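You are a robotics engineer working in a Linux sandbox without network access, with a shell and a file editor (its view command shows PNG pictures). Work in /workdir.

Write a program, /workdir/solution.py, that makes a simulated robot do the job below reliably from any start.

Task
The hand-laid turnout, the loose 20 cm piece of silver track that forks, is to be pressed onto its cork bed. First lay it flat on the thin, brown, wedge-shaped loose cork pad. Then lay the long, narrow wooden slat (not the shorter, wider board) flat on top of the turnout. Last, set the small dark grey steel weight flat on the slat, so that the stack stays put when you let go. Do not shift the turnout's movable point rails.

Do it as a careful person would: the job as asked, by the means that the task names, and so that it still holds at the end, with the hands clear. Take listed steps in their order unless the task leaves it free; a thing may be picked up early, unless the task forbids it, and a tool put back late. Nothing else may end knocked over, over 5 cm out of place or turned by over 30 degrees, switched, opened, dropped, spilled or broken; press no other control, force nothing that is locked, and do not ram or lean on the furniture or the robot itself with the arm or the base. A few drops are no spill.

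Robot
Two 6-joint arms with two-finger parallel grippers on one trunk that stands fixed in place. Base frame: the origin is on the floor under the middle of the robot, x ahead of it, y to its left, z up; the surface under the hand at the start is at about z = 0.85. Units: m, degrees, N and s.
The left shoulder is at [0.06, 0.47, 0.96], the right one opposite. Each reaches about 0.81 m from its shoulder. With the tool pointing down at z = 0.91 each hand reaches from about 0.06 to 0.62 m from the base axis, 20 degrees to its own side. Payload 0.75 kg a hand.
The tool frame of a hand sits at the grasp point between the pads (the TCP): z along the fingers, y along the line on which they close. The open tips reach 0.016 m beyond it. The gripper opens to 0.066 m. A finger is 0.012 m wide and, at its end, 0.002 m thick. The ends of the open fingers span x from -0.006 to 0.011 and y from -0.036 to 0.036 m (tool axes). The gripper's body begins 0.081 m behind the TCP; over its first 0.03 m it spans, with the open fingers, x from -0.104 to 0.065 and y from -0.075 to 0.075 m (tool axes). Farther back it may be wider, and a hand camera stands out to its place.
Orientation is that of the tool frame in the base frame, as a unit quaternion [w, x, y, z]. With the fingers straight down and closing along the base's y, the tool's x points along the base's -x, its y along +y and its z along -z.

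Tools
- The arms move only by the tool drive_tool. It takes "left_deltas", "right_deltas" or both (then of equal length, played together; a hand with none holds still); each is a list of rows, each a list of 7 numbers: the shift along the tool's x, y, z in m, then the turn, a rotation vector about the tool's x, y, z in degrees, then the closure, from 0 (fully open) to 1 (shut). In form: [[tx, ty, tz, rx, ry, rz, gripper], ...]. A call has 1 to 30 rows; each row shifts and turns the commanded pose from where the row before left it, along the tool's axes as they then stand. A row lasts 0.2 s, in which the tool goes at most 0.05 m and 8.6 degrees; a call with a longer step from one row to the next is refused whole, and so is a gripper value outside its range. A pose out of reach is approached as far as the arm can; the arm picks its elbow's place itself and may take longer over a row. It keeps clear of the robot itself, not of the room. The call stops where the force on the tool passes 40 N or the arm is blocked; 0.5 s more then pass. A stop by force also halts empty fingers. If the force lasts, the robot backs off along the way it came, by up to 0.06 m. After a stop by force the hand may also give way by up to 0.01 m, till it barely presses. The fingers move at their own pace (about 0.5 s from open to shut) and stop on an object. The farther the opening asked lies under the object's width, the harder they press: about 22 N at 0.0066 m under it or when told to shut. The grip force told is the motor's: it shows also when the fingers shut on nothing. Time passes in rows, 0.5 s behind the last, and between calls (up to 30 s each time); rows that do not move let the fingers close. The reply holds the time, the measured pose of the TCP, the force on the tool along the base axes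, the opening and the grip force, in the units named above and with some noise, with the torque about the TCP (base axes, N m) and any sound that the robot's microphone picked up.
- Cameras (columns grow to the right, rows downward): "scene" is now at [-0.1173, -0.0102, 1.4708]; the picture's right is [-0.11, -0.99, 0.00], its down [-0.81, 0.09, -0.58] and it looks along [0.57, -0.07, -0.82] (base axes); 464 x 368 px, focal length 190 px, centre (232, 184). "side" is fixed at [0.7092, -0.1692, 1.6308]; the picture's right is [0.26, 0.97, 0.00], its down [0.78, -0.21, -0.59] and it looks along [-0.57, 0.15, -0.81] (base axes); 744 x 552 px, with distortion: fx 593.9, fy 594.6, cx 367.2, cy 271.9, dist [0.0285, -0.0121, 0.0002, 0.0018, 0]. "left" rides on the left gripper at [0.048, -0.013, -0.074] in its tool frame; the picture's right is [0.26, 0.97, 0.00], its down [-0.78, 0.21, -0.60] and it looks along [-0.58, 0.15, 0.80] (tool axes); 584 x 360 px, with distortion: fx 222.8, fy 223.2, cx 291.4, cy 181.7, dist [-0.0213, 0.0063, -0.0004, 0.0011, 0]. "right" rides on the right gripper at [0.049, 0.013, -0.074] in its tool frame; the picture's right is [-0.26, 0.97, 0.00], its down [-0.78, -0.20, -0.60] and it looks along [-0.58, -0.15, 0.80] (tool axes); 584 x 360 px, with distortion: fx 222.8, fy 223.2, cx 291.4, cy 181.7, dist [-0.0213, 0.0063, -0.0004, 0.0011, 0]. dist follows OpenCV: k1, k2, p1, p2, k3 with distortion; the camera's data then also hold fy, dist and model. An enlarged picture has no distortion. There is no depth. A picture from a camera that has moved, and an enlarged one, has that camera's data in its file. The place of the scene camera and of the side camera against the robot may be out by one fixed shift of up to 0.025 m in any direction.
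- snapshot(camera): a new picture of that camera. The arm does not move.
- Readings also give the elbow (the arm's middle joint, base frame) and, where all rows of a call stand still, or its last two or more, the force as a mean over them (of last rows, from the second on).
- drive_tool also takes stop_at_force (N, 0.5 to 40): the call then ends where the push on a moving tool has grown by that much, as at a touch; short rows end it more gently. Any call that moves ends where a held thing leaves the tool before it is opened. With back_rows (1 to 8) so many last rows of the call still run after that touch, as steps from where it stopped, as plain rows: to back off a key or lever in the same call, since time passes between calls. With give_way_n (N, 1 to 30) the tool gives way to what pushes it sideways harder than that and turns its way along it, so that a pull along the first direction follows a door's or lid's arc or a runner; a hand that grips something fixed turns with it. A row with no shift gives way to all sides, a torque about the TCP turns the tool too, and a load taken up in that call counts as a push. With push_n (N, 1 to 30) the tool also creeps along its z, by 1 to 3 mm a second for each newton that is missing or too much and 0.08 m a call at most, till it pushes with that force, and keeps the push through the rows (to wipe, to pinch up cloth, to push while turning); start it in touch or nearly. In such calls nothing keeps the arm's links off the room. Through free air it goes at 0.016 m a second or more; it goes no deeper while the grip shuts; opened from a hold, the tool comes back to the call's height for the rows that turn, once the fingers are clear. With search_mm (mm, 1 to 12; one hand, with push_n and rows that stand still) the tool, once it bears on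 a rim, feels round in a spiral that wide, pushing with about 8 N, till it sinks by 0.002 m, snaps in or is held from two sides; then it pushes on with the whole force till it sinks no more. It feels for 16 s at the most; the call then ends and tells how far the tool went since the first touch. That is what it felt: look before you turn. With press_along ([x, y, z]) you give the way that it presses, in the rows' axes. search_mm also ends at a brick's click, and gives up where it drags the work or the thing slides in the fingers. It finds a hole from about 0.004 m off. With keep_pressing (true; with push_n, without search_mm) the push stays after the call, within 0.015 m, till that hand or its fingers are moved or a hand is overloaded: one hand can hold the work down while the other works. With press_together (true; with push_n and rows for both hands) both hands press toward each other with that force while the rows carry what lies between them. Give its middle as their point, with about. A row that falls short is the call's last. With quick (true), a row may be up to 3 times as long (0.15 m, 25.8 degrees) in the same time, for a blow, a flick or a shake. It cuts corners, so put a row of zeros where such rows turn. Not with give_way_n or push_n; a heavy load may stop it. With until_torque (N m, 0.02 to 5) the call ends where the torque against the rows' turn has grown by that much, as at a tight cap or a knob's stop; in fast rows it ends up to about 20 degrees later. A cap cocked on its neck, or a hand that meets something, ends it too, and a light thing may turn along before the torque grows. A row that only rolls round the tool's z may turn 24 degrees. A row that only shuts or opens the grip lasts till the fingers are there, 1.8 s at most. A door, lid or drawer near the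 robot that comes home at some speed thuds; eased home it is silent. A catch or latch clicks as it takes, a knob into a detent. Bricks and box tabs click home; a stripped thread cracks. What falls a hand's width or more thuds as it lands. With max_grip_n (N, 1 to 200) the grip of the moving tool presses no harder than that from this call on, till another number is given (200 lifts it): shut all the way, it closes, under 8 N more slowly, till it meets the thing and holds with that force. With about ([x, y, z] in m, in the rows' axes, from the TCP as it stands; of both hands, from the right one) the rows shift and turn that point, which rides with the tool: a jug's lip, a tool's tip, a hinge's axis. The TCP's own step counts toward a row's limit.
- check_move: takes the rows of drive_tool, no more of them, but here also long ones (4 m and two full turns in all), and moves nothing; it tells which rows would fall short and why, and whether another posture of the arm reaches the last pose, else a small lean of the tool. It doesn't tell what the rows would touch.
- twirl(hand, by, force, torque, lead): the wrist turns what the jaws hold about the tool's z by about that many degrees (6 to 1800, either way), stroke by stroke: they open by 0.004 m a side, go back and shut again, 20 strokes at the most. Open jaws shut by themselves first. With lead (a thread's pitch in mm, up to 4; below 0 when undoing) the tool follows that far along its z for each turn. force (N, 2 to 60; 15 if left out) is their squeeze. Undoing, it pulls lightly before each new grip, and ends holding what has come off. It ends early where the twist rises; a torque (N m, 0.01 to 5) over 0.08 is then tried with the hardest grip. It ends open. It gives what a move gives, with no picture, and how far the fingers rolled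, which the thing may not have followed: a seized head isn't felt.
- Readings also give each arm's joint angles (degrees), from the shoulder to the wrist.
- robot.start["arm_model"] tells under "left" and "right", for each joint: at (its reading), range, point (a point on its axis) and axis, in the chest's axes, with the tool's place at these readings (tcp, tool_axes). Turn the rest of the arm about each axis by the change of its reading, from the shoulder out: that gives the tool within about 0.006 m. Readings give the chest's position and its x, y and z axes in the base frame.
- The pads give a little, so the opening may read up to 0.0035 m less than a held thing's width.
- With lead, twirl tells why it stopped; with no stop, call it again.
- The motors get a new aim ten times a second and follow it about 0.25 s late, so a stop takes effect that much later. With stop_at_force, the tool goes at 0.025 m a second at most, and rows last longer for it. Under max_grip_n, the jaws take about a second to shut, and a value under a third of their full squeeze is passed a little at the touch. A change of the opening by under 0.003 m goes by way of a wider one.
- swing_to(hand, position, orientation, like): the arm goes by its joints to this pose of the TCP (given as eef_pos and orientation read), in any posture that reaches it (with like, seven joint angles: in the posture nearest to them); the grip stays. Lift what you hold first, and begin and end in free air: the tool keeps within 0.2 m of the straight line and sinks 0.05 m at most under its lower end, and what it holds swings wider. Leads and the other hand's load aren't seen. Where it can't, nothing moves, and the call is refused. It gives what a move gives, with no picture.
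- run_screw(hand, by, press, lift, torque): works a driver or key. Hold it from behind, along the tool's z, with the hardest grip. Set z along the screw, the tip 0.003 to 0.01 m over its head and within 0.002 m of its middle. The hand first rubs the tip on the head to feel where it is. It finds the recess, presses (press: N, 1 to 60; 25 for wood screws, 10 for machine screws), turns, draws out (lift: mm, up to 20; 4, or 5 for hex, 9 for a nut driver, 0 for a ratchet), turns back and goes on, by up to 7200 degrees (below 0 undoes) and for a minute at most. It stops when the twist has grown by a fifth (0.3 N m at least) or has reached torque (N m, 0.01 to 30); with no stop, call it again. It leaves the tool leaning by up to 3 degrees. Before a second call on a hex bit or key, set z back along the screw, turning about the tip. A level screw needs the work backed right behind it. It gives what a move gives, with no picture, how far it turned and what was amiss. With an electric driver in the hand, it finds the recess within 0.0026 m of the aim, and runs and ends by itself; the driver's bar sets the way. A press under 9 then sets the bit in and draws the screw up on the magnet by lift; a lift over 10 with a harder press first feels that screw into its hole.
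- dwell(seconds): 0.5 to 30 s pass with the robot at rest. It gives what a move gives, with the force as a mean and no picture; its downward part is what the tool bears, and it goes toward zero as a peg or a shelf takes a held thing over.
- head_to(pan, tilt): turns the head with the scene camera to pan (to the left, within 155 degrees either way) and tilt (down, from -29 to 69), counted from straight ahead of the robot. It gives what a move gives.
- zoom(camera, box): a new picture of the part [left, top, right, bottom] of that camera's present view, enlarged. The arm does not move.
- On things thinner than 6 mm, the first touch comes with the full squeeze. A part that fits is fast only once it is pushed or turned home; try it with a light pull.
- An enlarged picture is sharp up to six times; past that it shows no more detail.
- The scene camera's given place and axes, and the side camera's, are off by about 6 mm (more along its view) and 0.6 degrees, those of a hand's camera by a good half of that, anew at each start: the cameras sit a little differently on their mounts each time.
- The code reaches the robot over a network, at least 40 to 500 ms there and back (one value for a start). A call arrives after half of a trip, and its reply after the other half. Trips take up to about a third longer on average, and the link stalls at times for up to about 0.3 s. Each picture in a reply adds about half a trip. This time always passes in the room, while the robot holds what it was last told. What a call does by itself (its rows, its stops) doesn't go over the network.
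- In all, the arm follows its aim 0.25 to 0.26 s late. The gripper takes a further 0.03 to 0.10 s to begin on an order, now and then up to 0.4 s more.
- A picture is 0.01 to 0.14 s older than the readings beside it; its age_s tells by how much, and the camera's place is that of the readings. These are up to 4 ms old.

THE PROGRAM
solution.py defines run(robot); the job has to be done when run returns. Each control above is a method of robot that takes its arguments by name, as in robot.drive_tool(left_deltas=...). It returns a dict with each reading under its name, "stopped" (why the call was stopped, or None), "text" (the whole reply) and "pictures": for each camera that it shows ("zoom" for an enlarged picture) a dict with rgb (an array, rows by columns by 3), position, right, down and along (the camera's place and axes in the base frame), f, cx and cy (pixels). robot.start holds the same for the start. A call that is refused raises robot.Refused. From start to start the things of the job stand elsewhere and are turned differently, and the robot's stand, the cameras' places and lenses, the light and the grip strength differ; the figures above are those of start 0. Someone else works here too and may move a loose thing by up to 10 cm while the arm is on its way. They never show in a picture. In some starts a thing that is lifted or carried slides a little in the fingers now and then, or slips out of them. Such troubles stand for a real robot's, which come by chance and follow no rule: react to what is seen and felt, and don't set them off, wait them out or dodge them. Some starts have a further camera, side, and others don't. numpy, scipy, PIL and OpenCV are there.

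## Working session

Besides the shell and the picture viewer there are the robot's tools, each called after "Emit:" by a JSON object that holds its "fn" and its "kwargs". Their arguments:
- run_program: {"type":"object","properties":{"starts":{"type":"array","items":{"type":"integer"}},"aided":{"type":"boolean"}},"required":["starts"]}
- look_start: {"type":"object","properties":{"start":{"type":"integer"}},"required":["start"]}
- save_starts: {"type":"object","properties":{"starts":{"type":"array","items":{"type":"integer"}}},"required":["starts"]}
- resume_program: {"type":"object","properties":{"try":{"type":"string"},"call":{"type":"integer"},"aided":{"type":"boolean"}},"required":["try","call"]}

Start 0 reads:
t: 0.0
left_eef_pos: [0.3311, 0.127, 1.0584]
left_orientation: [-0.003, 0.001, 1.0, 0.005]
left_ft_force: [0.7, 0.2, 0.4]
left_torque: [-0.03, 0.03, 0.0]
left_gripper_width: 0.0661
left_grasp_force: 0.1
left_joint angles: [51.7, 16.2, 0.0, 68.7, 0.0, 95.8, 51.6]
left_elbow: [0.1481, 0.3589, 1.2319]
right_eef_pos: [0.2954, -0.1958, 1.1421]
right_orientation: [-0.003, 0.0, 1.0, -0.003]
right_ft_force: [-0.2, 0.9, -0.1]
right_torque: [0.01, -0.03, 0.01]
right_gripper_width: 0.0657
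right_grasp_force: 0.1
right_joint angles: [49.3, 3.1, 0.0, 70.3, 0.0, 107.2, 49.3]
right_elbow: [0.1072, -0.4102, 1.2571]
chest position: [-0.0, 0.0, 0.9599]
chest axes: [[1.0, -0.0002, 0.0], [0.0002, 1.0, 0.0], [0.0, 0.0, 1.0]]
head pan, tilt: [-6.5, 54.7]
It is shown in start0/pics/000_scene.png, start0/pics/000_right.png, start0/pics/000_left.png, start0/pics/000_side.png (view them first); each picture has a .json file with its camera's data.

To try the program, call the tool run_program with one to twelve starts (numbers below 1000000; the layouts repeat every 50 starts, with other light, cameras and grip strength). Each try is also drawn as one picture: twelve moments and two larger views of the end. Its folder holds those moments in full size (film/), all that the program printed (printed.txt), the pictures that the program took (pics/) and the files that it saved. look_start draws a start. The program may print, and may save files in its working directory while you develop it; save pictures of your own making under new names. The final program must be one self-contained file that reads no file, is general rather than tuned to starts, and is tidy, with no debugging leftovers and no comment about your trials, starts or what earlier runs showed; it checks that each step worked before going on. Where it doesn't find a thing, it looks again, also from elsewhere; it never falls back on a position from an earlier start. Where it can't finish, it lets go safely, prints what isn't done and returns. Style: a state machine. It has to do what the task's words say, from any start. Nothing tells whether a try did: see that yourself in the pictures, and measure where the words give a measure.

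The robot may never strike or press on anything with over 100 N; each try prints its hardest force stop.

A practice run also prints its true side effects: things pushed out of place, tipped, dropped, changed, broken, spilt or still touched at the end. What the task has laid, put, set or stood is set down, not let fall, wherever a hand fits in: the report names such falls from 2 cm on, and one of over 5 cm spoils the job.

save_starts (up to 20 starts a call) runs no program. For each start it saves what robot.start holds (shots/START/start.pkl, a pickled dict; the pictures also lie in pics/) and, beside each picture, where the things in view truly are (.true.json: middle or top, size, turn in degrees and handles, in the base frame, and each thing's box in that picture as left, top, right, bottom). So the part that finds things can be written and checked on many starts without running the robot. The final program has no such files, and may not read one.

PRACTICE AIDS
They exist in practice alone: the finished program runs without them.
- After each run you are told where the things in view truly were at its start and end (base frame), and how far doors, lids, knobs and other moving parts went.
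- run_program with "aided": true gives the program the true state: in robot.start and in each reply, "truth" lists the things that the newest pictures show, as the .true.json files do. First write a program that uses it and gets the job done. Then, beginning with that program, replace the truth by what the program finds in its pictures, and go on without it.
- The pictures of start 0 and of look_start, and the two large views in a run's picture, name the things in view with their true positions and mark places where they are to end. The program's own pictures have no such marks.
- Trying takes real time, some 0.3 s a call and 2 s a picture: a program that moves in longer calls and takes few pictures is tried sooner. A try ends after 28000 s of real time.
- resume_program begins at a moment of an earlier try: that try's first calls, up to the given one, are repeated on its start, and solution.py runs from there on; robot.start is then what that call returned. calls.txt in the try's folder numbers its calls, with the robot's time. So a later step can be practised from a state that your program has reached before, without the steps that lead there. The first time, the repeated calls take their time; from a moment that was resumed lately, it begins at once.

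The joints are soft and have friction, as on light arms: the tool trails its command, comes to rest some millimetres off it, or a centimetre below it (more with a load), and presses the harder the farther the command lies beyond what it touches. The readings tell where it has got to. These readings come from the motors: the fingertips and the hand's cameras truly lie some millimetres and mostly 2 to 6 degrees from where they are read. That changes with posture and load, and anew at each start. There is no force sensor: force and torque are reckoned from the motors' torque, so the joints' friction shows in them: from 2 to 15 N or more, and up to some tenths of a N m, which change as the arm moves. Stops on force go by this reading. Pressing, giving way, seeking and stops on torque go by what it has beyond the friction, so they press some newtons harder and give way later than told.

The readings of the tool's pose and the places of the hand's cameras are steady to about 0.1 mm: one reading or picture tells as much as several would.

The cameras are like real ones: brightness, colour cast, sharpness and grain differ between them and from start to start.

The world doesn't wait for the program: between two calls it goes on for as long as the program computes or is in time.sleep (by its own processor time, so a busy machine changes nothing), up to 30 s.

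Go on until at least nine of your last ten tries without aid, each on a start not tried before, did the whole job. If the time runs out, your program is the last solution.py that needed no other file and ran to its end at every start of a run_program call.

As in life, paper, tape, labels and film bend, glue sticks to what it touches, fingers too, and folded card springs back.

```bash
cd /workdir; ls -laR . | head -50; cat start0/pics/*.json; nproc; python3 -V; pip list 2>/dev/null
```

```text
.:
total 16
drwxr-xr-x  4 agent agent 4096 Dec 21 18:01 .
drwxr-xr-x 22 root  root  4096 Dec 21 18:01 ..
drwxr-xr-x  2 agent agent 4096 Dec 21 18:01 pics
drwxr-xr-x  3 agent agent 4096 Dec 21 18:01 start0

./pics:
total 8
drwxr-xr-x 2 agent agent 4096 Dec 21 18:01 .
drwxr-xr-x 4 agent agent 4096 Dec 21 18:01 ..

./start0:
total 12
drwxr-xr-x 3 agent agent 4096 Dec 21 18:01 .
drwxr-xr-x 4 agent agent 4096 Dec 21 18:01 ..
drwxr-xr-x 2 agent agent 4096 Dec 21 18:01 pics

./start0/pics:
total 1416
drwxr-xr-x 2 agent agent   4096 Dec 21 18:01 .
drwxr-xr-x 3 agent agent   4096 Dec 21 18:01 ..
-rw-r--r-- 1 agent agent    277 Jan  1  1970 000_left.json
-rw-r--r-- 1 agent agent 266405 Jan  1  1970 000_left.png
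-rw-r--r-- 1 agent agent    279 Jan  1  1970 000_right.json
-rw-r--r-- 1 agent agent 305229 Jan  1  1970 000_right.png
-rw-r--r-- 1 agent agent    200 Jan  1  1970 000_scene.json
-rw-r--r-- 1 agent agent 259733 Jan  1  1970 000_scene.png
-rw-r--r-- 1 agent agent    275 Jan  1  1970 000_side.json
-rw-r--r-- 1 agent agent 584137 Jan  1  1970 000_side.png
{"position": [0.2829, 0.1126, 1.1328], "right": [-0.2534, 0.9673, 0.0122], "down": [0.7814, 0.1973, 0.5921], "along": [0.5703, 0.1595, -0.8058], "f": 222.8, "cx": 291.4, "cy": 181.7, "fy": 223.2, "dist": [-0.0213, 0.0063, -0.0004, 0.0011, 0], "model": "radial", "age_s": 0.044}{"position": [0.2482, -0.1822, 1.2161], "right": [0.2564, 0.9665, -0.0092], "down": [0.7799, -0.2012, 0.5926], "along": [0.571, -0.1591, -0.8054], "f": 222.8, "cx": 291.4, "cy": 181.7, "fy": 223.2, "dist": [-0.0213, 0.0063, -0.0004, 0.0011, 0], "model": "radial", "age_s": 0.029}{"position": [-0.1173, -0.0102, 1.4708], "right": [-0.113, -0.9936, 0.0], "down": [-0.8105, 0.0921, -0.5785], "along": [0.5748, -0.0653, -0.8157], "f": 190.1, "cx": 232.0, "cy": 184.0, "age_s": 0.048}{"position": [0.7092, -0.1692, 1.6308], "right": [0.256, 0.9667, 0.0], "down": [0.7836, -0.2075, -0.5856], "along": [-0.5661, 0.1499, -0.8106], "f": 593.9, "cx": 367.2, "cy": 271.9, "fy": 594.6, "dist": [0.0285, -0.0121, 0.0002, 0.0018, 0], "model": "radial", "age_s": 0.028}2
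Python 3.13.15
```

View /workdir/start0/pics/000_scene.png

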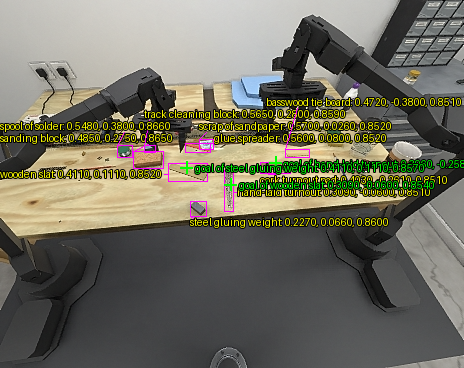

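View /workdir/start0/pics/000_side.png

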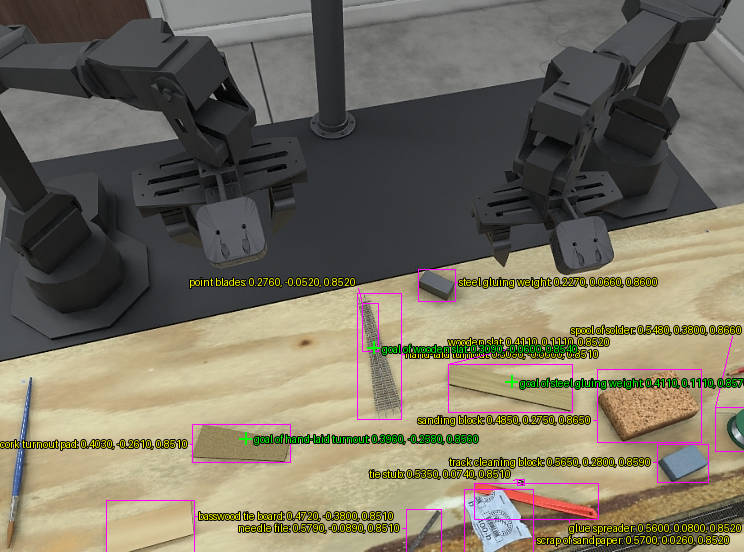

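View /workdir/start0/pics/000_left.png

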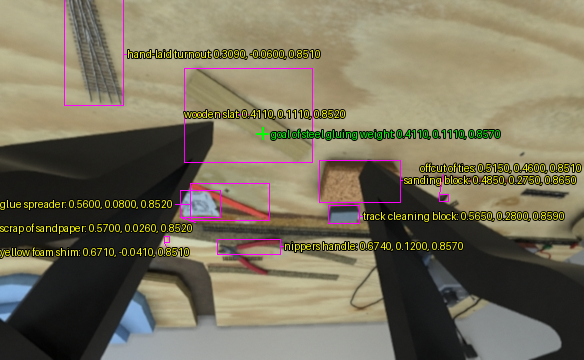

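View /workdir/start0/pics/000_right.png

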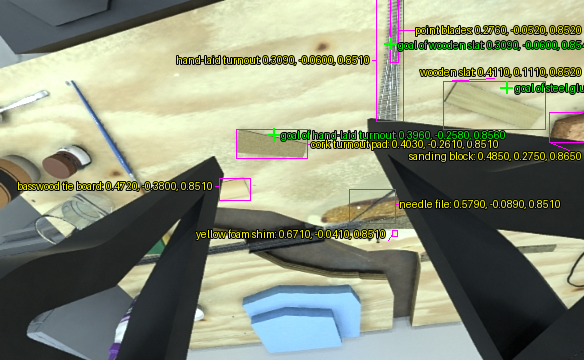

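Emit:
{"fn": "save_starts", "kwargs": {"starts": [0,1,2,3,4,5,6,7,8,9,10,11,12,13,14,15,16,17,18,19]}}

```text
shots/0: start.pkl, pics/000_scene.true.json, pics/000_right.true.json, pics/000_left.true.json, pics/000_side.true.json
shots/1: start.pkl, pics/000_scene.true.json, pics/000_right.true.json, pics/000_left.true.json, pics/000_side.true.json
shots/2: start.pkl, pics/000_scene.true.json, pics/000_right.true.json, pics/000_left.true.json, pics/000_side.true.json
shots/3: start.pkl, pics/000_scene.true.json, pics/000_right.true.json, pics/000_left.true.json, pics/000_side.true.json
shots/4: start.pkl, pics/000_scene.true.json, pics/000_right.true.json, pics/000_left.true.json, pics/000_side.true.json
shots/5: start.pkl, pics/000_scene.true.json, pics/000_right.true.json, pics/000_left.true.json, pics/000_side.true.json
shots/6: start.pkl, pics/000_scene.true.json, pics/000_right.true.json, pics/000_left.true.json, pics/000_side.true.json
shots/7: start.pkl, pics/000_scene.true.json, pics/000_right.true.json, pics/000_left.true.json, pics/000_side.true.json
shots/8: start.pkl, pics/000_scene.true.json, pics/000_right.true.json, pics/000_left.true.json, pics/000_side.true.json
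shots/9: start.pkl, pics/000_scene.true.json, pics/000_right.true.json, pics/000_left.true.json, pics/000_side.true.json
shots/10: start.pkl, pics/000_scene.true.json, pics/000_right.true.json, pics/000_left.true.json, pics/000_side.true.json
shots/11: start.pkl, pics/000_scene.true.json, pics/000_right.true.json, pics/000_left.true.json, pics/000_side.true.json
shots/12: start.pkl, pics/000_scene.true.json, pics/000_right.true.json, pics/000_left.true.json, pics/000_side.true.json
shots/13: start.pkl, pics/000_scene.true.json, pics/000_right.true.json, pics/000_left.true.json, pics/000_side.true.json
shots/14: start.pkl, pics/000_scene.true.json, pics/000_right.true.json, pics/000_left.true.json, pics/000_side.true.json
shots/15: start.pkl, pics/000_scene.true.json, pics/000_right.true.json, pics/000_left.true.json, pics/000_side.true.json
shots/16: start.pkl, pics/000_scene.true.json, pics/000_right.true.json, pics/000_left.true.json, pics/000_side.true.json
shots/17: start.pkl, pics/000_scene.true.json, pics/000_right.true.json, pics/000_left.true.json, pics/000_side.true.json
shots/18: start.pkl, pics/000_scene.true.json, pics/000_right.true.json, pics/000_left.true.json, pics/000_side.true.json
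shots/19: start.pkl, pics/000_scene.true.json, pics/000_right.true.json, pics/000_left.true.json, pics/000_side.true.json
```

```bash
cd /workdir; ls -R shots | head -40; python3 -c "
import numpy, scipy, cv2, PIL
print(numpy.__version__, scipy.__version__, cv2.__version__, PIL.__version__)"; python3 -c "
import importlib
for m in ['sklearn','torch','matplotlib','skimage','numba','jax','tensorflow','mujoco']:
    try: importlib.import_module(m); print(m,'yes')
    except Exception as e: print(m,'no')"; which gcc g++ cc; free -g
```

```text
shots:
0
1
10
11
12
13
14
15
16
17
18
19
2
3
4
5
6
7
8
9

shots/0:
pics
start.pkl

shots/0/pics:
000_left.json
000_left.png
000_left.true.json
000_right.json
000_right.png
000_right.true.json
000_scene.json
000_scene.png
000_scene.true.json
000_side.json
000_side.png
000_side.true.json

2.3.5 1.16.1 4.12.0 12.3.0
sklearn no
torch no
matplotlib no
skimage no
numba no
jax no
tensorflow no
mujoco yes
               total        used        free      shared  buff/cache   available
Mem:               3           0           3           0           0           3
Swap:              0           0           0which: no gcc in (/usr/local/sbin:/usr/local/bin:/usr/sbin:/usr/bin:/sbin:/bin)
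which: no g++ in (/usr/local/sbin:/usr/local/bin:/usr/sbin:/usr/bin:/sbin:/bin)
which: no cc in (/usr/local/sbin:/usr/local/bin:/usr/sbin:/usr/bin:/sbin:/bin)
```

```bash
cd /workdir; python3 -c "
import pickle, json
s=pickle.load(open('shots/0/start.pkl','rb'))
for k,v in s.items():
    if k=='pictures':
        for c,p in v.items(): print(c,{a:(b.shape if hasattr(b,'shape') and b.ndim==3 else b) for a,b in p.items()})
    else: print(k,':',v)
"; for c in scene side left right; do echo; echo $c; cat shots/0/pics/000_$c.true.json; done
```

```text
stopped : None
text : t: 0.0
left_eef_pos: [0.3311, 0.127, 1.0584]
left_orientation: [-0.003, 0.001, 1.0, 0.005]
left_ft_force: [0.7, 0.2, 0.4]
left_torque: [-0.03, 0.03, 0.0]
left_gripper_width: 0.0661
left_grasp_force: 0.1
left_joint angles: [51.7, 16.2, 0.0, 68.7, 0.0, 95.8, 51.6]
left_elbow: [0.1481, 0.3589, 1.2319]
right_eef_pos: [0.2954, -0.1958, 1.1421]
right_orientation: [-0.003, 0.0, 1.0, -0.003]
right_ft_force: [-0.2, 0.9, -0.1]
right_torque: [0.01, -0.03, 0.01]
right_gripper_width: 0.0657
right_grasp_force: 0.1
right_joint angles: [49.3, 3.1, 0.0, 70.3, 0.0, 107.2, 49.3]
right_elbow: [0.1072, -0.4102, 1.2571]
chest position: [-0.0, 0.0, 0.9599]
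chest axes: [[1.0, -0.0002, 0.0], [0.0002, 1.0, 0.0], [0.0, 0.0, 1.0]]
head pan, tilt: [-6.5, 54.7]
t : 0.0
left_eef_pos : [0.3311, 0.127, 1.0584]
left_orientation : [-0.003, 0.001, 1.0, 0.005]
left_ft_force : [0.7, 0.2, 0.4]
left_torque : [-0.03, 0.03, 0.0]
left_gripper_width : 0.0661
left_grasp_force : 0.1
left_joint angles : [51.7, 16.2, 0.0, 68.7, 0.0, 95.8, 51.6]
left_elbow : [0.1481, 0.3589, 1.2319]
right_eef_pos : [0.2954, -0.1958, 1.1421]
right_orientation : [-0.003, 0.0, 1.0, -0.003]
right_ft_force : [-0.2, 0.9, -0.1]
right_torque : [0.01, -0.03, 0.01]
right_gripper_width : 0.0657
right_grasp_force : 0.1
right_joint angles : [49.3, 3.1, 0.0, 70.3, 0.0, 107.2, 49.3]
right_elbow : [0.1072, -0.4102, 1.2571]
chest position : [-0.0, 0.0, 0.9599]
chest axes : [[1.0, -0.0002, 0.0], [0.0002, 1.0, 0.0], [0.0, 0.0, 1.0]]
head pan, tilt : [-6.5, 54.7]
scene {'position': array([-0.1173, -0.0102,  1.4708]), 'right': array([-0.113 , -0.9936,  0.    ]), 'down': array([-0.8105,  0.0921, -0.5785]), 'along': array([ 0.5748, -0.0653, -0.8157]), 'f': 190.1, 'cx': 232.0, 'cy': 184.0, 'age_s': 0.048, 'rgb': (368, 464, 3)}
right {'position': array([ 0.2482, -0.1822,  1.2161]), 'right': array([ 0.2564,  0.9665, -0.0092]), 'down': array([ 0.7799, -0.2012,  0.5926]), 'along': array([ 0.571 , -0.1591, -0.8054]), 'f': 222.8, 'cx': 291.4, 'cy': 181.7, 'fy': 223.2, 'dist': array([-0.0213,  0.0063, -0.0004,  0.0011,  0.    ]), 'model': 'radial', 'age_s': 0.029, 'rgb': (360, 584, 3)}
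left {'position': array([0.2829, 0.1126, 1.1328]), 'right': array([-0.2534,  0.9673,  0.0122]), 'down': array([0.7814, 0.1973, 0.5921]), 'along': array([ 0.5703,  0.1595, -0.8058]), 'f': 222.8, 'cx': 291.4, 'cy': 181.7, 'fy': 223.2, 'dist': array([-0.0213,  0.0063, -0.0004,  0.0011,  0.    ]), 'model': 'radial', 'age_s': 0.044, 'rgb': (360, 584, 3)}
side {'position': array([ 0.7092, -0.1692,  1.6308]), 'right': array([0.256 , 0.9667, 0.    ]), 'down': array([ 0.7836, -0.2075, -0.5856]), 'along': array([-0.5661,  0.1499, -0.8106]), 'f': 593.9, 'cx': 367.2, 'cy': 271.9, 'fy': 594.6, 'dist': array([ 0.0285, -0.0121,  0.0002,  0.0018,  0.    ]), 'model': 'radial', 'age_s': 0.028, 'rgb': (552, 744, 3)}
arm_model : {'left': {'at': [51.7, 16.2, 0.0, 68.7, 0.01, 95.84, 51.58], 'range': [[-175.0, 175.0], [-104.0, 70.0], [0.0, 0.0], [2.0, 178.0], [-175.0, 175.0], [-105.0, 126.0], [-175.0, 175.0]], 'point': [[0.06, 0.47, -0.048], [0.06, 0.47, 0.0], [0.06, 0.47, 0.0], [0.1473, 0.3594, 0.2715], [0.2708, 0.2031, 0.2892], [0.3325, 0.1249, 0.2981], [0.3317, 0.126, 0.1934]], 'axis': [[0.0, 0.0, -1.0], [0.7847, 0.6198, 0.0], [0.0, 0.0, 0.0], [0.7847, 0.6198, 0.0], [-0.6174, 0.7816, -0.0888], [0.7848, 0.6198, -0.0002], [0.0083, -0.0101, 0.9999]], 'slides': [False, False, False, False, False, False, False], 'tcp': [0.331, 0.127, 0.0984], 'tool_axes': [[-1.0, 0.0012, 0.0075], [0.0013, 0.9999, 0.0101], [-0.0075, 0.0101, -0.9999]]}, 'right': {'at': [49.35, 3.12, 0.0, 70.29, 0.03, 107.18, 49.28], 'range': [[-175.0, 175.0], [-104.0, 70.0], [0.0, 0.0], [2.0, 178.0], [-175.0, 175.0], [-105.0, 126.0], [-175.0, 175.0]], 'point': [[0.06, -0.47, -0.0481], [0.06, -0.47, 0.0], [0.06, -0.47, 0.0], [0.1094, -0.4125, 0.2963], [0.2343, -0.2671, 0.3534], [0.2967, -0.1944, 0.382], [0.2959, -0.1951, 0.2772]],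 'axis': [[0.0, 0.0, 1.0], [-0.7587, 0.6515, 0.0], [0.0, 0.0, 0.0], [-0.7587, 0.6515, 0.0], [0.6243, 0.7271, 0.2855], [-0.7588, 0.6514, 0.0005], [-0.0071, -0.0075, -0.9999]], 'slides': [False, False, False, False, False, False, False], 'tcp': [0.2953, -0.1959, 0.1822], 'tool_axes': [[-1.0, -0.0005, 0.0063], [-0.0005, 1.0, -0.0075], [-0.0063, -0.0075, -1.0]]}}

scene
{"time_s": 0.0, "things": [{"name": "hand-laid turnout", "centre": [0.309, -0.06, 0.851], "size": [0.037, 0.003, 0.202], "yaw": -90.0, "tilt": 90, "foot_top_z": [0.85, 0.853], "box": [224, 170, 233, 211]}, {"name": "cork turnout pad", "centre": [0.403, -0.261, 0.851], "size": [0.12, 0.044, 0.003], "yaw": -115.0, "tilt": 0, "foot_top_z": [0.85, 0.853], "box": [260, 162, 290, 173]}, {"name": "wooden slat", "centre": [0.411, 0.111, 0.852], "size": [0.168, 0.032, 0.004], "yaw": -118.0, "tilt": 0, "foot_top_z": [0.85, 0.854], "box": [168, 163, 207, 181]}, {"name": "steel gluing weight", "centre": [0.227, 0.066, 0.86], "size": [0.05, 0.025, 0.02], "yaw": -136.0, "tilt": 0, "foot_top_z": [0.85, 0.87], "box": [190, 201, 206, 216]}, {"name": "point blades", "centre": [0.276, -0.052, 0.852], "moves": "turns", "axis": [0.0, 0.0, -1.0], "pivot": [0.31, -0.053, 0.852], "now": 0.0, "shut_open": [0.0, 1.0]}, {"name": "sanding block", "centre": [0.485, 0.275, 0.865], "size": [0.11, 0.062, 0.03], "yaw": -86.0, "tilt": 0, "foot_top_z": [0.85, 0.88], "box": [133, 151, 163, 168]}, {"name": "tie stub", "centre": [0.535, 0.074, 0.851], "size": [0.005, 0.007, 0.001], "yaw": -40.0, "tilt": 0, "foot_top_z": [0.85, 0.851]}, {"name": "glue spreader", "centre": [0.56, 0.08, 0.852], "size": [0.136, 0.077, 0.004], "yaw": -90.0, "tilt": 0, "foot_top_z": [0.85, 0.854], "box": [185, 143, 210, 152]}, {"name": "scrap of sandpaper", "centre": [0.57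, 0.026, 0.852], "corners": [[0.605, 0.001, 0.85], [0.599, 0.061, 0.851], [0.538, 0.047, 0.855], [0.541, -0.005, 0.851]], "top_z": 0.855, "box": [199, 139, 213, 149]}, {"name": "track cleaning block", "centre": [0.565, 0.28, 0.859], "size": [0.05, 0.028, 0.018], "yaw": -82.0, "tilt": 0, "foot_top_z": [0.85, 0.868], "box": [144, 145, 155, 152]}, {"name": "needle file", "centre": [0.579, -0.089, 0.851], "size": [0.125, 0.006, 0.003], "yaw": -55.0, "tilt": 0, "foot_top_z": [0.85, 0.853]}, {"name": "basswood tie board", "centre": [0.472, -0.38, 0.851], "size": [0.1, 0.04, 0.003], "yaw": -90.0, "tilt": 0, "foot_top_z": [0.85, 0.853], "box": [285, 149, 309, 157]}, {"name": "spool of solder", "centre": [0.548, 0.38, 0.866], "size": [0.072, 0.056, 0.032], "yaw": -90.0, "tilt": 0, "foot_top_z": [0.85, 0.882], "box": [117, 145, 132, 157]}, {"name": "nippers handle", "centre": [0.674, 0.12, 0.857], "moves": "turns", "axis": [-0.02, 0.04, -1.0], "pivot": [0.698, 0.076, 0.855], "now": -0.0, "shut_open": [0.0, 56.0]}, {"name": "yellow foam shim", "centre": [0.671, -0.041, 0.851], "size": [0.01, 0.019, 0.002], "yaw": -90.0, "tilt": 0, "foot_top_z": [0.85, 0.852]}, {"name": "offcut of ties", "centre": [0.515, 0.46, 0.851], "size": [0.018, 0.016, 0.001], "yaw": -75.0, "tilt": 0, "foot_top_z": [0.85, 0.851]}]}
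side
{"time_s": 0.0, "things": [{"name": "hand-laid turnout", "centre": [0.309, -0.06, 0.851], "size": [0.037, 0.003, 0.202], "yaw": -90.0, "tilt": 90, "foot_top_z": [0.85, 0.853], "box": [357, 293, 401, 419]}, {"name": "cork turnout pad", "centre": [0.403, -0.261, 0.851], "size": [0.12, 0.044, 0.003], "yaw": -115.0, "tilt": 0, "foot_top_z": [0.85, 0.853], "box": [192, 424, 290, 462]}, {"name": "wooden slat", "centre": [0.411, 0.111, 0.852], "size": [0.168, 0.032, 0.004], "yaw": -118.0, "tilt": 0, "foot_top_z": [0.85, 0.854], "box": [448, 364, 572, 412]}, {"name": "steel gluing weight", "centre": [0.227, 0.066, 0.86], "size": [0.05, 0.025, 0.02], "yaw": -136.0, "tilt": 0, "foot_top_z": [0.85, 0.87], "box": [418, 269, 455, 301]}, {"name": "point blades", "centre": [0.276, -0.052, 0.852], "moves": "turns", "axis": [0.0, 0.0, -1.0], "pivot": [0.31, -0.053, 0.852], "now": 0.0, "shut_open": [0.0, 1.0], "box": [362, 303, 378, 351]}, {"name": "sanding block", "centre": [0.485, 0.275, 0.865], "size": [0.11, 0.062, 0.03], "yaw": -86.0, "tilt": 0, "foot_top_z": [0.85, 0.88], "box": [597, 369, 701, 442]}, {"name": "tie stub", "centre": [0.535, 0.074, 0.851], "size": [0.005, 0.007, 0.001], "yaw": -40.0, "tilt": 0, "foot_top_z": [0.85, 0.851], "box": [517, 479, 524, 485]}, {"name": "glue spreader", "centre": [0.56, 0.08, 0.852], "size": [0.136, 0.077, 0.004], "yaw": -90.0, "tilt": 0, "foot_top_z": [0.85, 0.854], "box": [474, 483, 598, 519]}, {"name": "scrap of sandpaper", "centre": [0.57, 0.026, 0.852], "corners": [[0.605, 0.001, 0.85], [0.599, 0.061, 0.851], [0.538, 0.047, 0.855], [0.541, -0.005, 0.851]], "top_z": 0.855, "box": [464, 489, 533, 554]}, {"name": "track cleaning block", "centre": [0.565, 0.28, 0.859], "size": [0.05, 0.028, 0.018], "yaw": -82.0, "tilt": 0, "foot_top_z":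 [0.85, 0.868], "box": [657, 444, 708, 482]}, {"name": "needle file", "centre": [0.579, -0.089, 0.851], "size": [0.125, 0.006, 0.003], "yaw": -55.0, "tilt": 0, "foot_top_z": [0.85, 0.853], "box": [406, 509, 441, 553]}, {"name": "basswood tie board", "centre": [0.472, -0.38, 0.851], "size": [0.1, 0.04, 0.003], "yaw": -90.0, "tilt": 0, "foot_top_z": [0.85, 0.853], "box": [106, 500, 194, 554]}, {"name": "spool of solder", "centre": [0.548, 0.38, 0.866], "size": [0.072, 0.056, 0.032], "yaw": -90.0, "tilt": 0, "foot_top_z": [0.85, 0.882], "box": [715, 407, 749, 451]}, {"name": "nippers handle", "centre": [0.674, 0.12, 0.857], "moves": "turns", "axis": [-0.02, 0.04, -1.0], "pivot": [0.698, 0.076, 0.855], "now": -0.0, "shut_open": [0.0, 56.0]}, {"name": "yellow foam shim", "centre": [0.671, -0.041, 0.851], "size": [0.01, 0.019, 0.002], "yaw": -90.0, "tilt": 0, "foot_top_z": [0.85, 0.852]}, {"name": "offcut of ties", "centre": [0.515, 0.46, 0.851], "size": [0.018, 0.016, 0.001], "yaw": -75.0, "tilt": 0, "foot_top_z": [0.85, 0.851]}]}
left
{"time_s": 0.0, "things": [{"name": "hand-laid turnout", "centre": [0.309, -0.06, 0.851], "size": [0.037, 0.003, 0.202], "yaw": -90.0, "tilt": 90, "foot_top_z": [0.85, 0.853], "box": [64, -1, 123, 105]}, {"name": "cork turnout pad", "centre": [0.403, -0.261, 0.851], "size": [0.12, 0.044, 0.003], "yaw": -115.0, "tilt": 0, "foot_top_z": [0.85, 0.853]}, {"name": "wooden slat", "centre": [0.411, 0.111, 0.852], "size": [0.168, 0.032, 0.004], "yaw": -118.0, "tilt": 0, "foot_top_z": [0.85, 0.854], "box": [184, 68, 312, 162]}, {"name": "steel gluing weight", "centre": [0.227, 0.066, 0.86], "size": [0.05, 0.025, 0.02], "yaw": -136.0, "tilt": 0, "foot_top_z": [0.85, 0.87]}, {"name": "point blades", "centre": [0.276, -0.052, 0.852], "moves": "turns", "axis":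 [0.0, 0.0, -1.0], "pivot": [0.31, -0.053, 0.852], "now": 0.0, "shut_open": [0.0, 1.0]}, {"name": "sanding block", "centre": [0.485, 0.275, 0.865], "size": [0.11, 0.062, 0.03], "yaw": -86.0, "tilt": 0, "foot_top_z": [0.85, 0.88], "box": [319, 160, 400, 202]}, {"name": "tie stub", "centre": [0.535, 0.074, 0.851], "size": [0.005, 0.007, 0.001], "yaw": -40.0, "tilt": 0, "foot_top_z": [0.85, 0.851]}, {"name": "glue spreader", "centre": [0.56, 0.08, 0.852], "size": [0.136, 0.077, 0.004], "yaw": -90.0, "tilt": 0, "foot_top_z": [0.85, 0.854], "box": [190, 183, 269, 220]}, {"name": "scrap of sandpaper", "centre": [0.57, 0.026, 0.852], "corners": [[0.605, 0.001, 0.85], [0.599, 0.061, 0.851], [0.538, 0.047, 0.855], [0.541, -0.005, 0.851]], "top_z": 0.855, "box": [180, 190, 220, 217]}, {"name": "track cleaning block", "centre": [0.565, 0.28, 0.859], "size": [0.05, 0.028, 0.018], "yaw": -82.0, "tilt": 0, "foot_top_z": [0.85, 0.868], "box": [328, 205, 359, 223]}, {"name": "needle file", "centre": [0.579, -0.089, 0.851], "size": [0.125, 0.006, 0.003], "yaw": -55.0, "tilt": 0, "foot_top_z": [0.85, 0.853]}, {"name": "basswood tie board", "centre": [0.472, -0.38, 0.851], "size": [0.1, 0.04, 0.003], "yaw": -90.0, "tilt": 0, "foot_top_z": [0.85, 0.853]}, {"name": "spool of solder", "centre": [0.548, 0.38, 0.866], "size": [0.072, 0.056, 0.032], "yaw": -90.0, "tilt": 0, "foot_top_z": [0.85, 0.882]}, {"name": "nippers handle", "centre": [0.674, 0.12, 0.857], "moves": "turns", "axis": [-0.02, 0.04, -1.0], "pivot": [0.698, 0.076, 0.855], "now": -0.0, "shut_open": [0.0, 56.0], "box": [217, 239, 280, 254]}, {"name": "yellow foam shim", "centre": [0.671, -0.041, 0.851], "size": [0.01, 0.019, 0.002], "yaw": -90.0, "tilt": 0, "foot_top_z": [0.85, 0.852], "box": [164, 236, 169, 242]}, {"name": "offcut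 of ties", "centre": [0.515, 0.46, 0.851], "size": [0.018, 0.016, 0.001], "yaw": -75.0, "tilt": 0, "foot_top_z": [0.85, 0.851], "box": [439, 194, 448, 201]}]}
right
{"time_s": 0.0, "things": [{"name": "hand-laid turnout", "centre": [0.309, -0.06, 0.851], "size": [0.037, 0.003, 0.202], "yaw": -90.0, "tilt": 90, "foot_top_z": [0.85, 0.853], "box": [376, -2, 403, 121]}, {"name": "cork turnout pad", "centre": [0.403, -0.261, 0.851], "size": [0.12, 0.044, 0.003], "yaw": -115.0, "tilt": 0, "foot_top_z": [0.85, 0.853], "box": [236, 129, 307, 158]}, {"name": "wooden slat", "centre": [0.411, 0.111, 0.852], "size": [0.168, 0.032, 0.004], "yaw": -118.0, "tilt": 0, "foot_top_z": [0.85, 0.854], "box": [443, 81, 545, 129]}, {"name": "steel gluing weight", "centre": [0.227, 0.066, 0.86], "size": [0.05, 0.025, 0.02], "yaw": -136.0, "tilt": 0, "foot_top_z": [0.85, 0.87]}, {"name": "point blades", "centre": [0.276, -0.052, 0.852], "moves": "turns", "axis": [0.0, 0.0, -1.0], "pivot": [0.31, -0.053, 0.852], "now": 0.0, "shut_open": [0.0, 1.0], "box": [390, -2, 398, 62]}, {"name": "sanding block", "centre": [0.485, 0.275, 0.865], "size": [0.11, 0.062, 0.03], "yaw": -86.0, "tilt": 0, "foot_top_z": [0.85, 0.88], "box": [549, 112, 589, 142]}, {"name": "tie stub", "centre": [0.535, 0.074, 0.851], "size": [0.005, 0.007, 0.001], "yaw": -40.0, "tilt": 0, "foot_top_z": [0.85, 0.851]}, {"name": "glue spreader", "centre": [0.56, 0.08, 0.852], "size": [0.136, 0.077, 0.004], "yaw": -90.0, "tilt": 0, "foot_top_z": [0.85, 0.854]}, {"name": "scrap of sandpaper", "centre": [0.57, 0.026, 0.852], "corners": [[0.605, 0.001, 0.85], [0.599, 0.061, 0.851], [0.538, 0.047, 0.855], [0.541, -0.005, 0.851]], "top_z": 0.855}, {"name": "track cleaning block", "centre": [0.565, 0.28, 0.859], "size": [0.05, 0.028, 0.018],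 "yaw": -82.0, "tilt": 0, "foot_top_z": [0.85, 0.868]}, {"name": "needle file", "centre": [0.579, -0.089, 0.851], "size": [0.125, 0.006, 0.003], "yaw": -55.0, "tilt": 0, "foot_top_z": [0.85, 0.853], "box": [349, 189, 395, 223]}, {"name": "basswood tie board", "centre": [0.472, -0.38, 0.851], "size": [0.1, 0.04, 0.003], "yaw": -90.0, "tilt": 0, "foot_top_z": [0.85, 0.853], "box": [219, 178, 250, 200]}, {"name": "spool of solder", "centre": [0.548, 0.38, 0.866], "size": [0.072, 0.056, 0.032], "yaw": -90.0, "tilt": 0, "foot_top_z": [0.85, 0.882]}, {"name": "nippers handle", "centre": [0.674, 0.12, 0.857], "moves": "turns", "axis": [-0.02, 0.04, -1.0], "pivot": [0.698, 0.076, 0.855], "now": -0.0, "shut_open": [0.0, 56.0]}, {"name": "yellow foam shim", "centre": [0.671, -0.041, 0.851], "size": [0.01, 0.019, 0.002], "yaw": -90.0, "tilt": 0, "foot_top_z": [0.85, 0.852], "box": [392, 230, 397, 236]}, {"name": "offcut of ties", "centre": [0.515, 0.46, 0.851], "size": [0.018, 0.016, 0.001], "yaw": -75.0, "tilt": 0, "foot_top_z": [0.85, 0.851]}]}
```

Emit:
{"fn": "save_starts", "kwargs": {"starts": [20,21,22,23,24,25,26,27,28,29]}}

```text
shots/20: start.pkl, pics/000_scene.true.json, pics/000_right.true.json, pics/000_left.true.json, pics/000_side.true.json
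shots/21: start.pkl, pics/000_scene.true.json, pics/000_right.true.json, pics/000_left.true.json, pics/000_side.true.json
shots/22: start.pkl, pics/000_scene.true.json, pics/000_right.true.json, pics/000_left.true.json, pics/000_side.true.json
shots/23: start.pkl, pics/000_scene.true.json, pics/000_right.true.json, pics/000_left.true.json, pics/000_side.true.json
shots/24: start.pkl, pics/000_scene.true.json, pics/000_right.true.json, pics/000_left.true.json, pics/000_side.true.json
shots/25: start.pkl, pics/000_scene.true.json, pics/000_right.true.json, pics/000_left.true.json, pics/000_side.true.json
shots/26: start.pkl, pics/000_scene.true.json, pics/000_right.true.json, pics/000_left.true.json, pics/000_side.true.json
shots/27: start.pkl, pics/000_scene.true.json, pics/000_right.true.json, pics/000_left.true.json, pics/000_side.true.json
shots/28: start.pkl, pics/000_scene.true.json, pics/000_right.true.json, pics/000_left.true.json, pics/000_side.true.json
shots/29: start.pkl, pics/000_scene.true.json, pics/000_right.true.json, pics/000_left.true.json, pics/000_side.true.json
```

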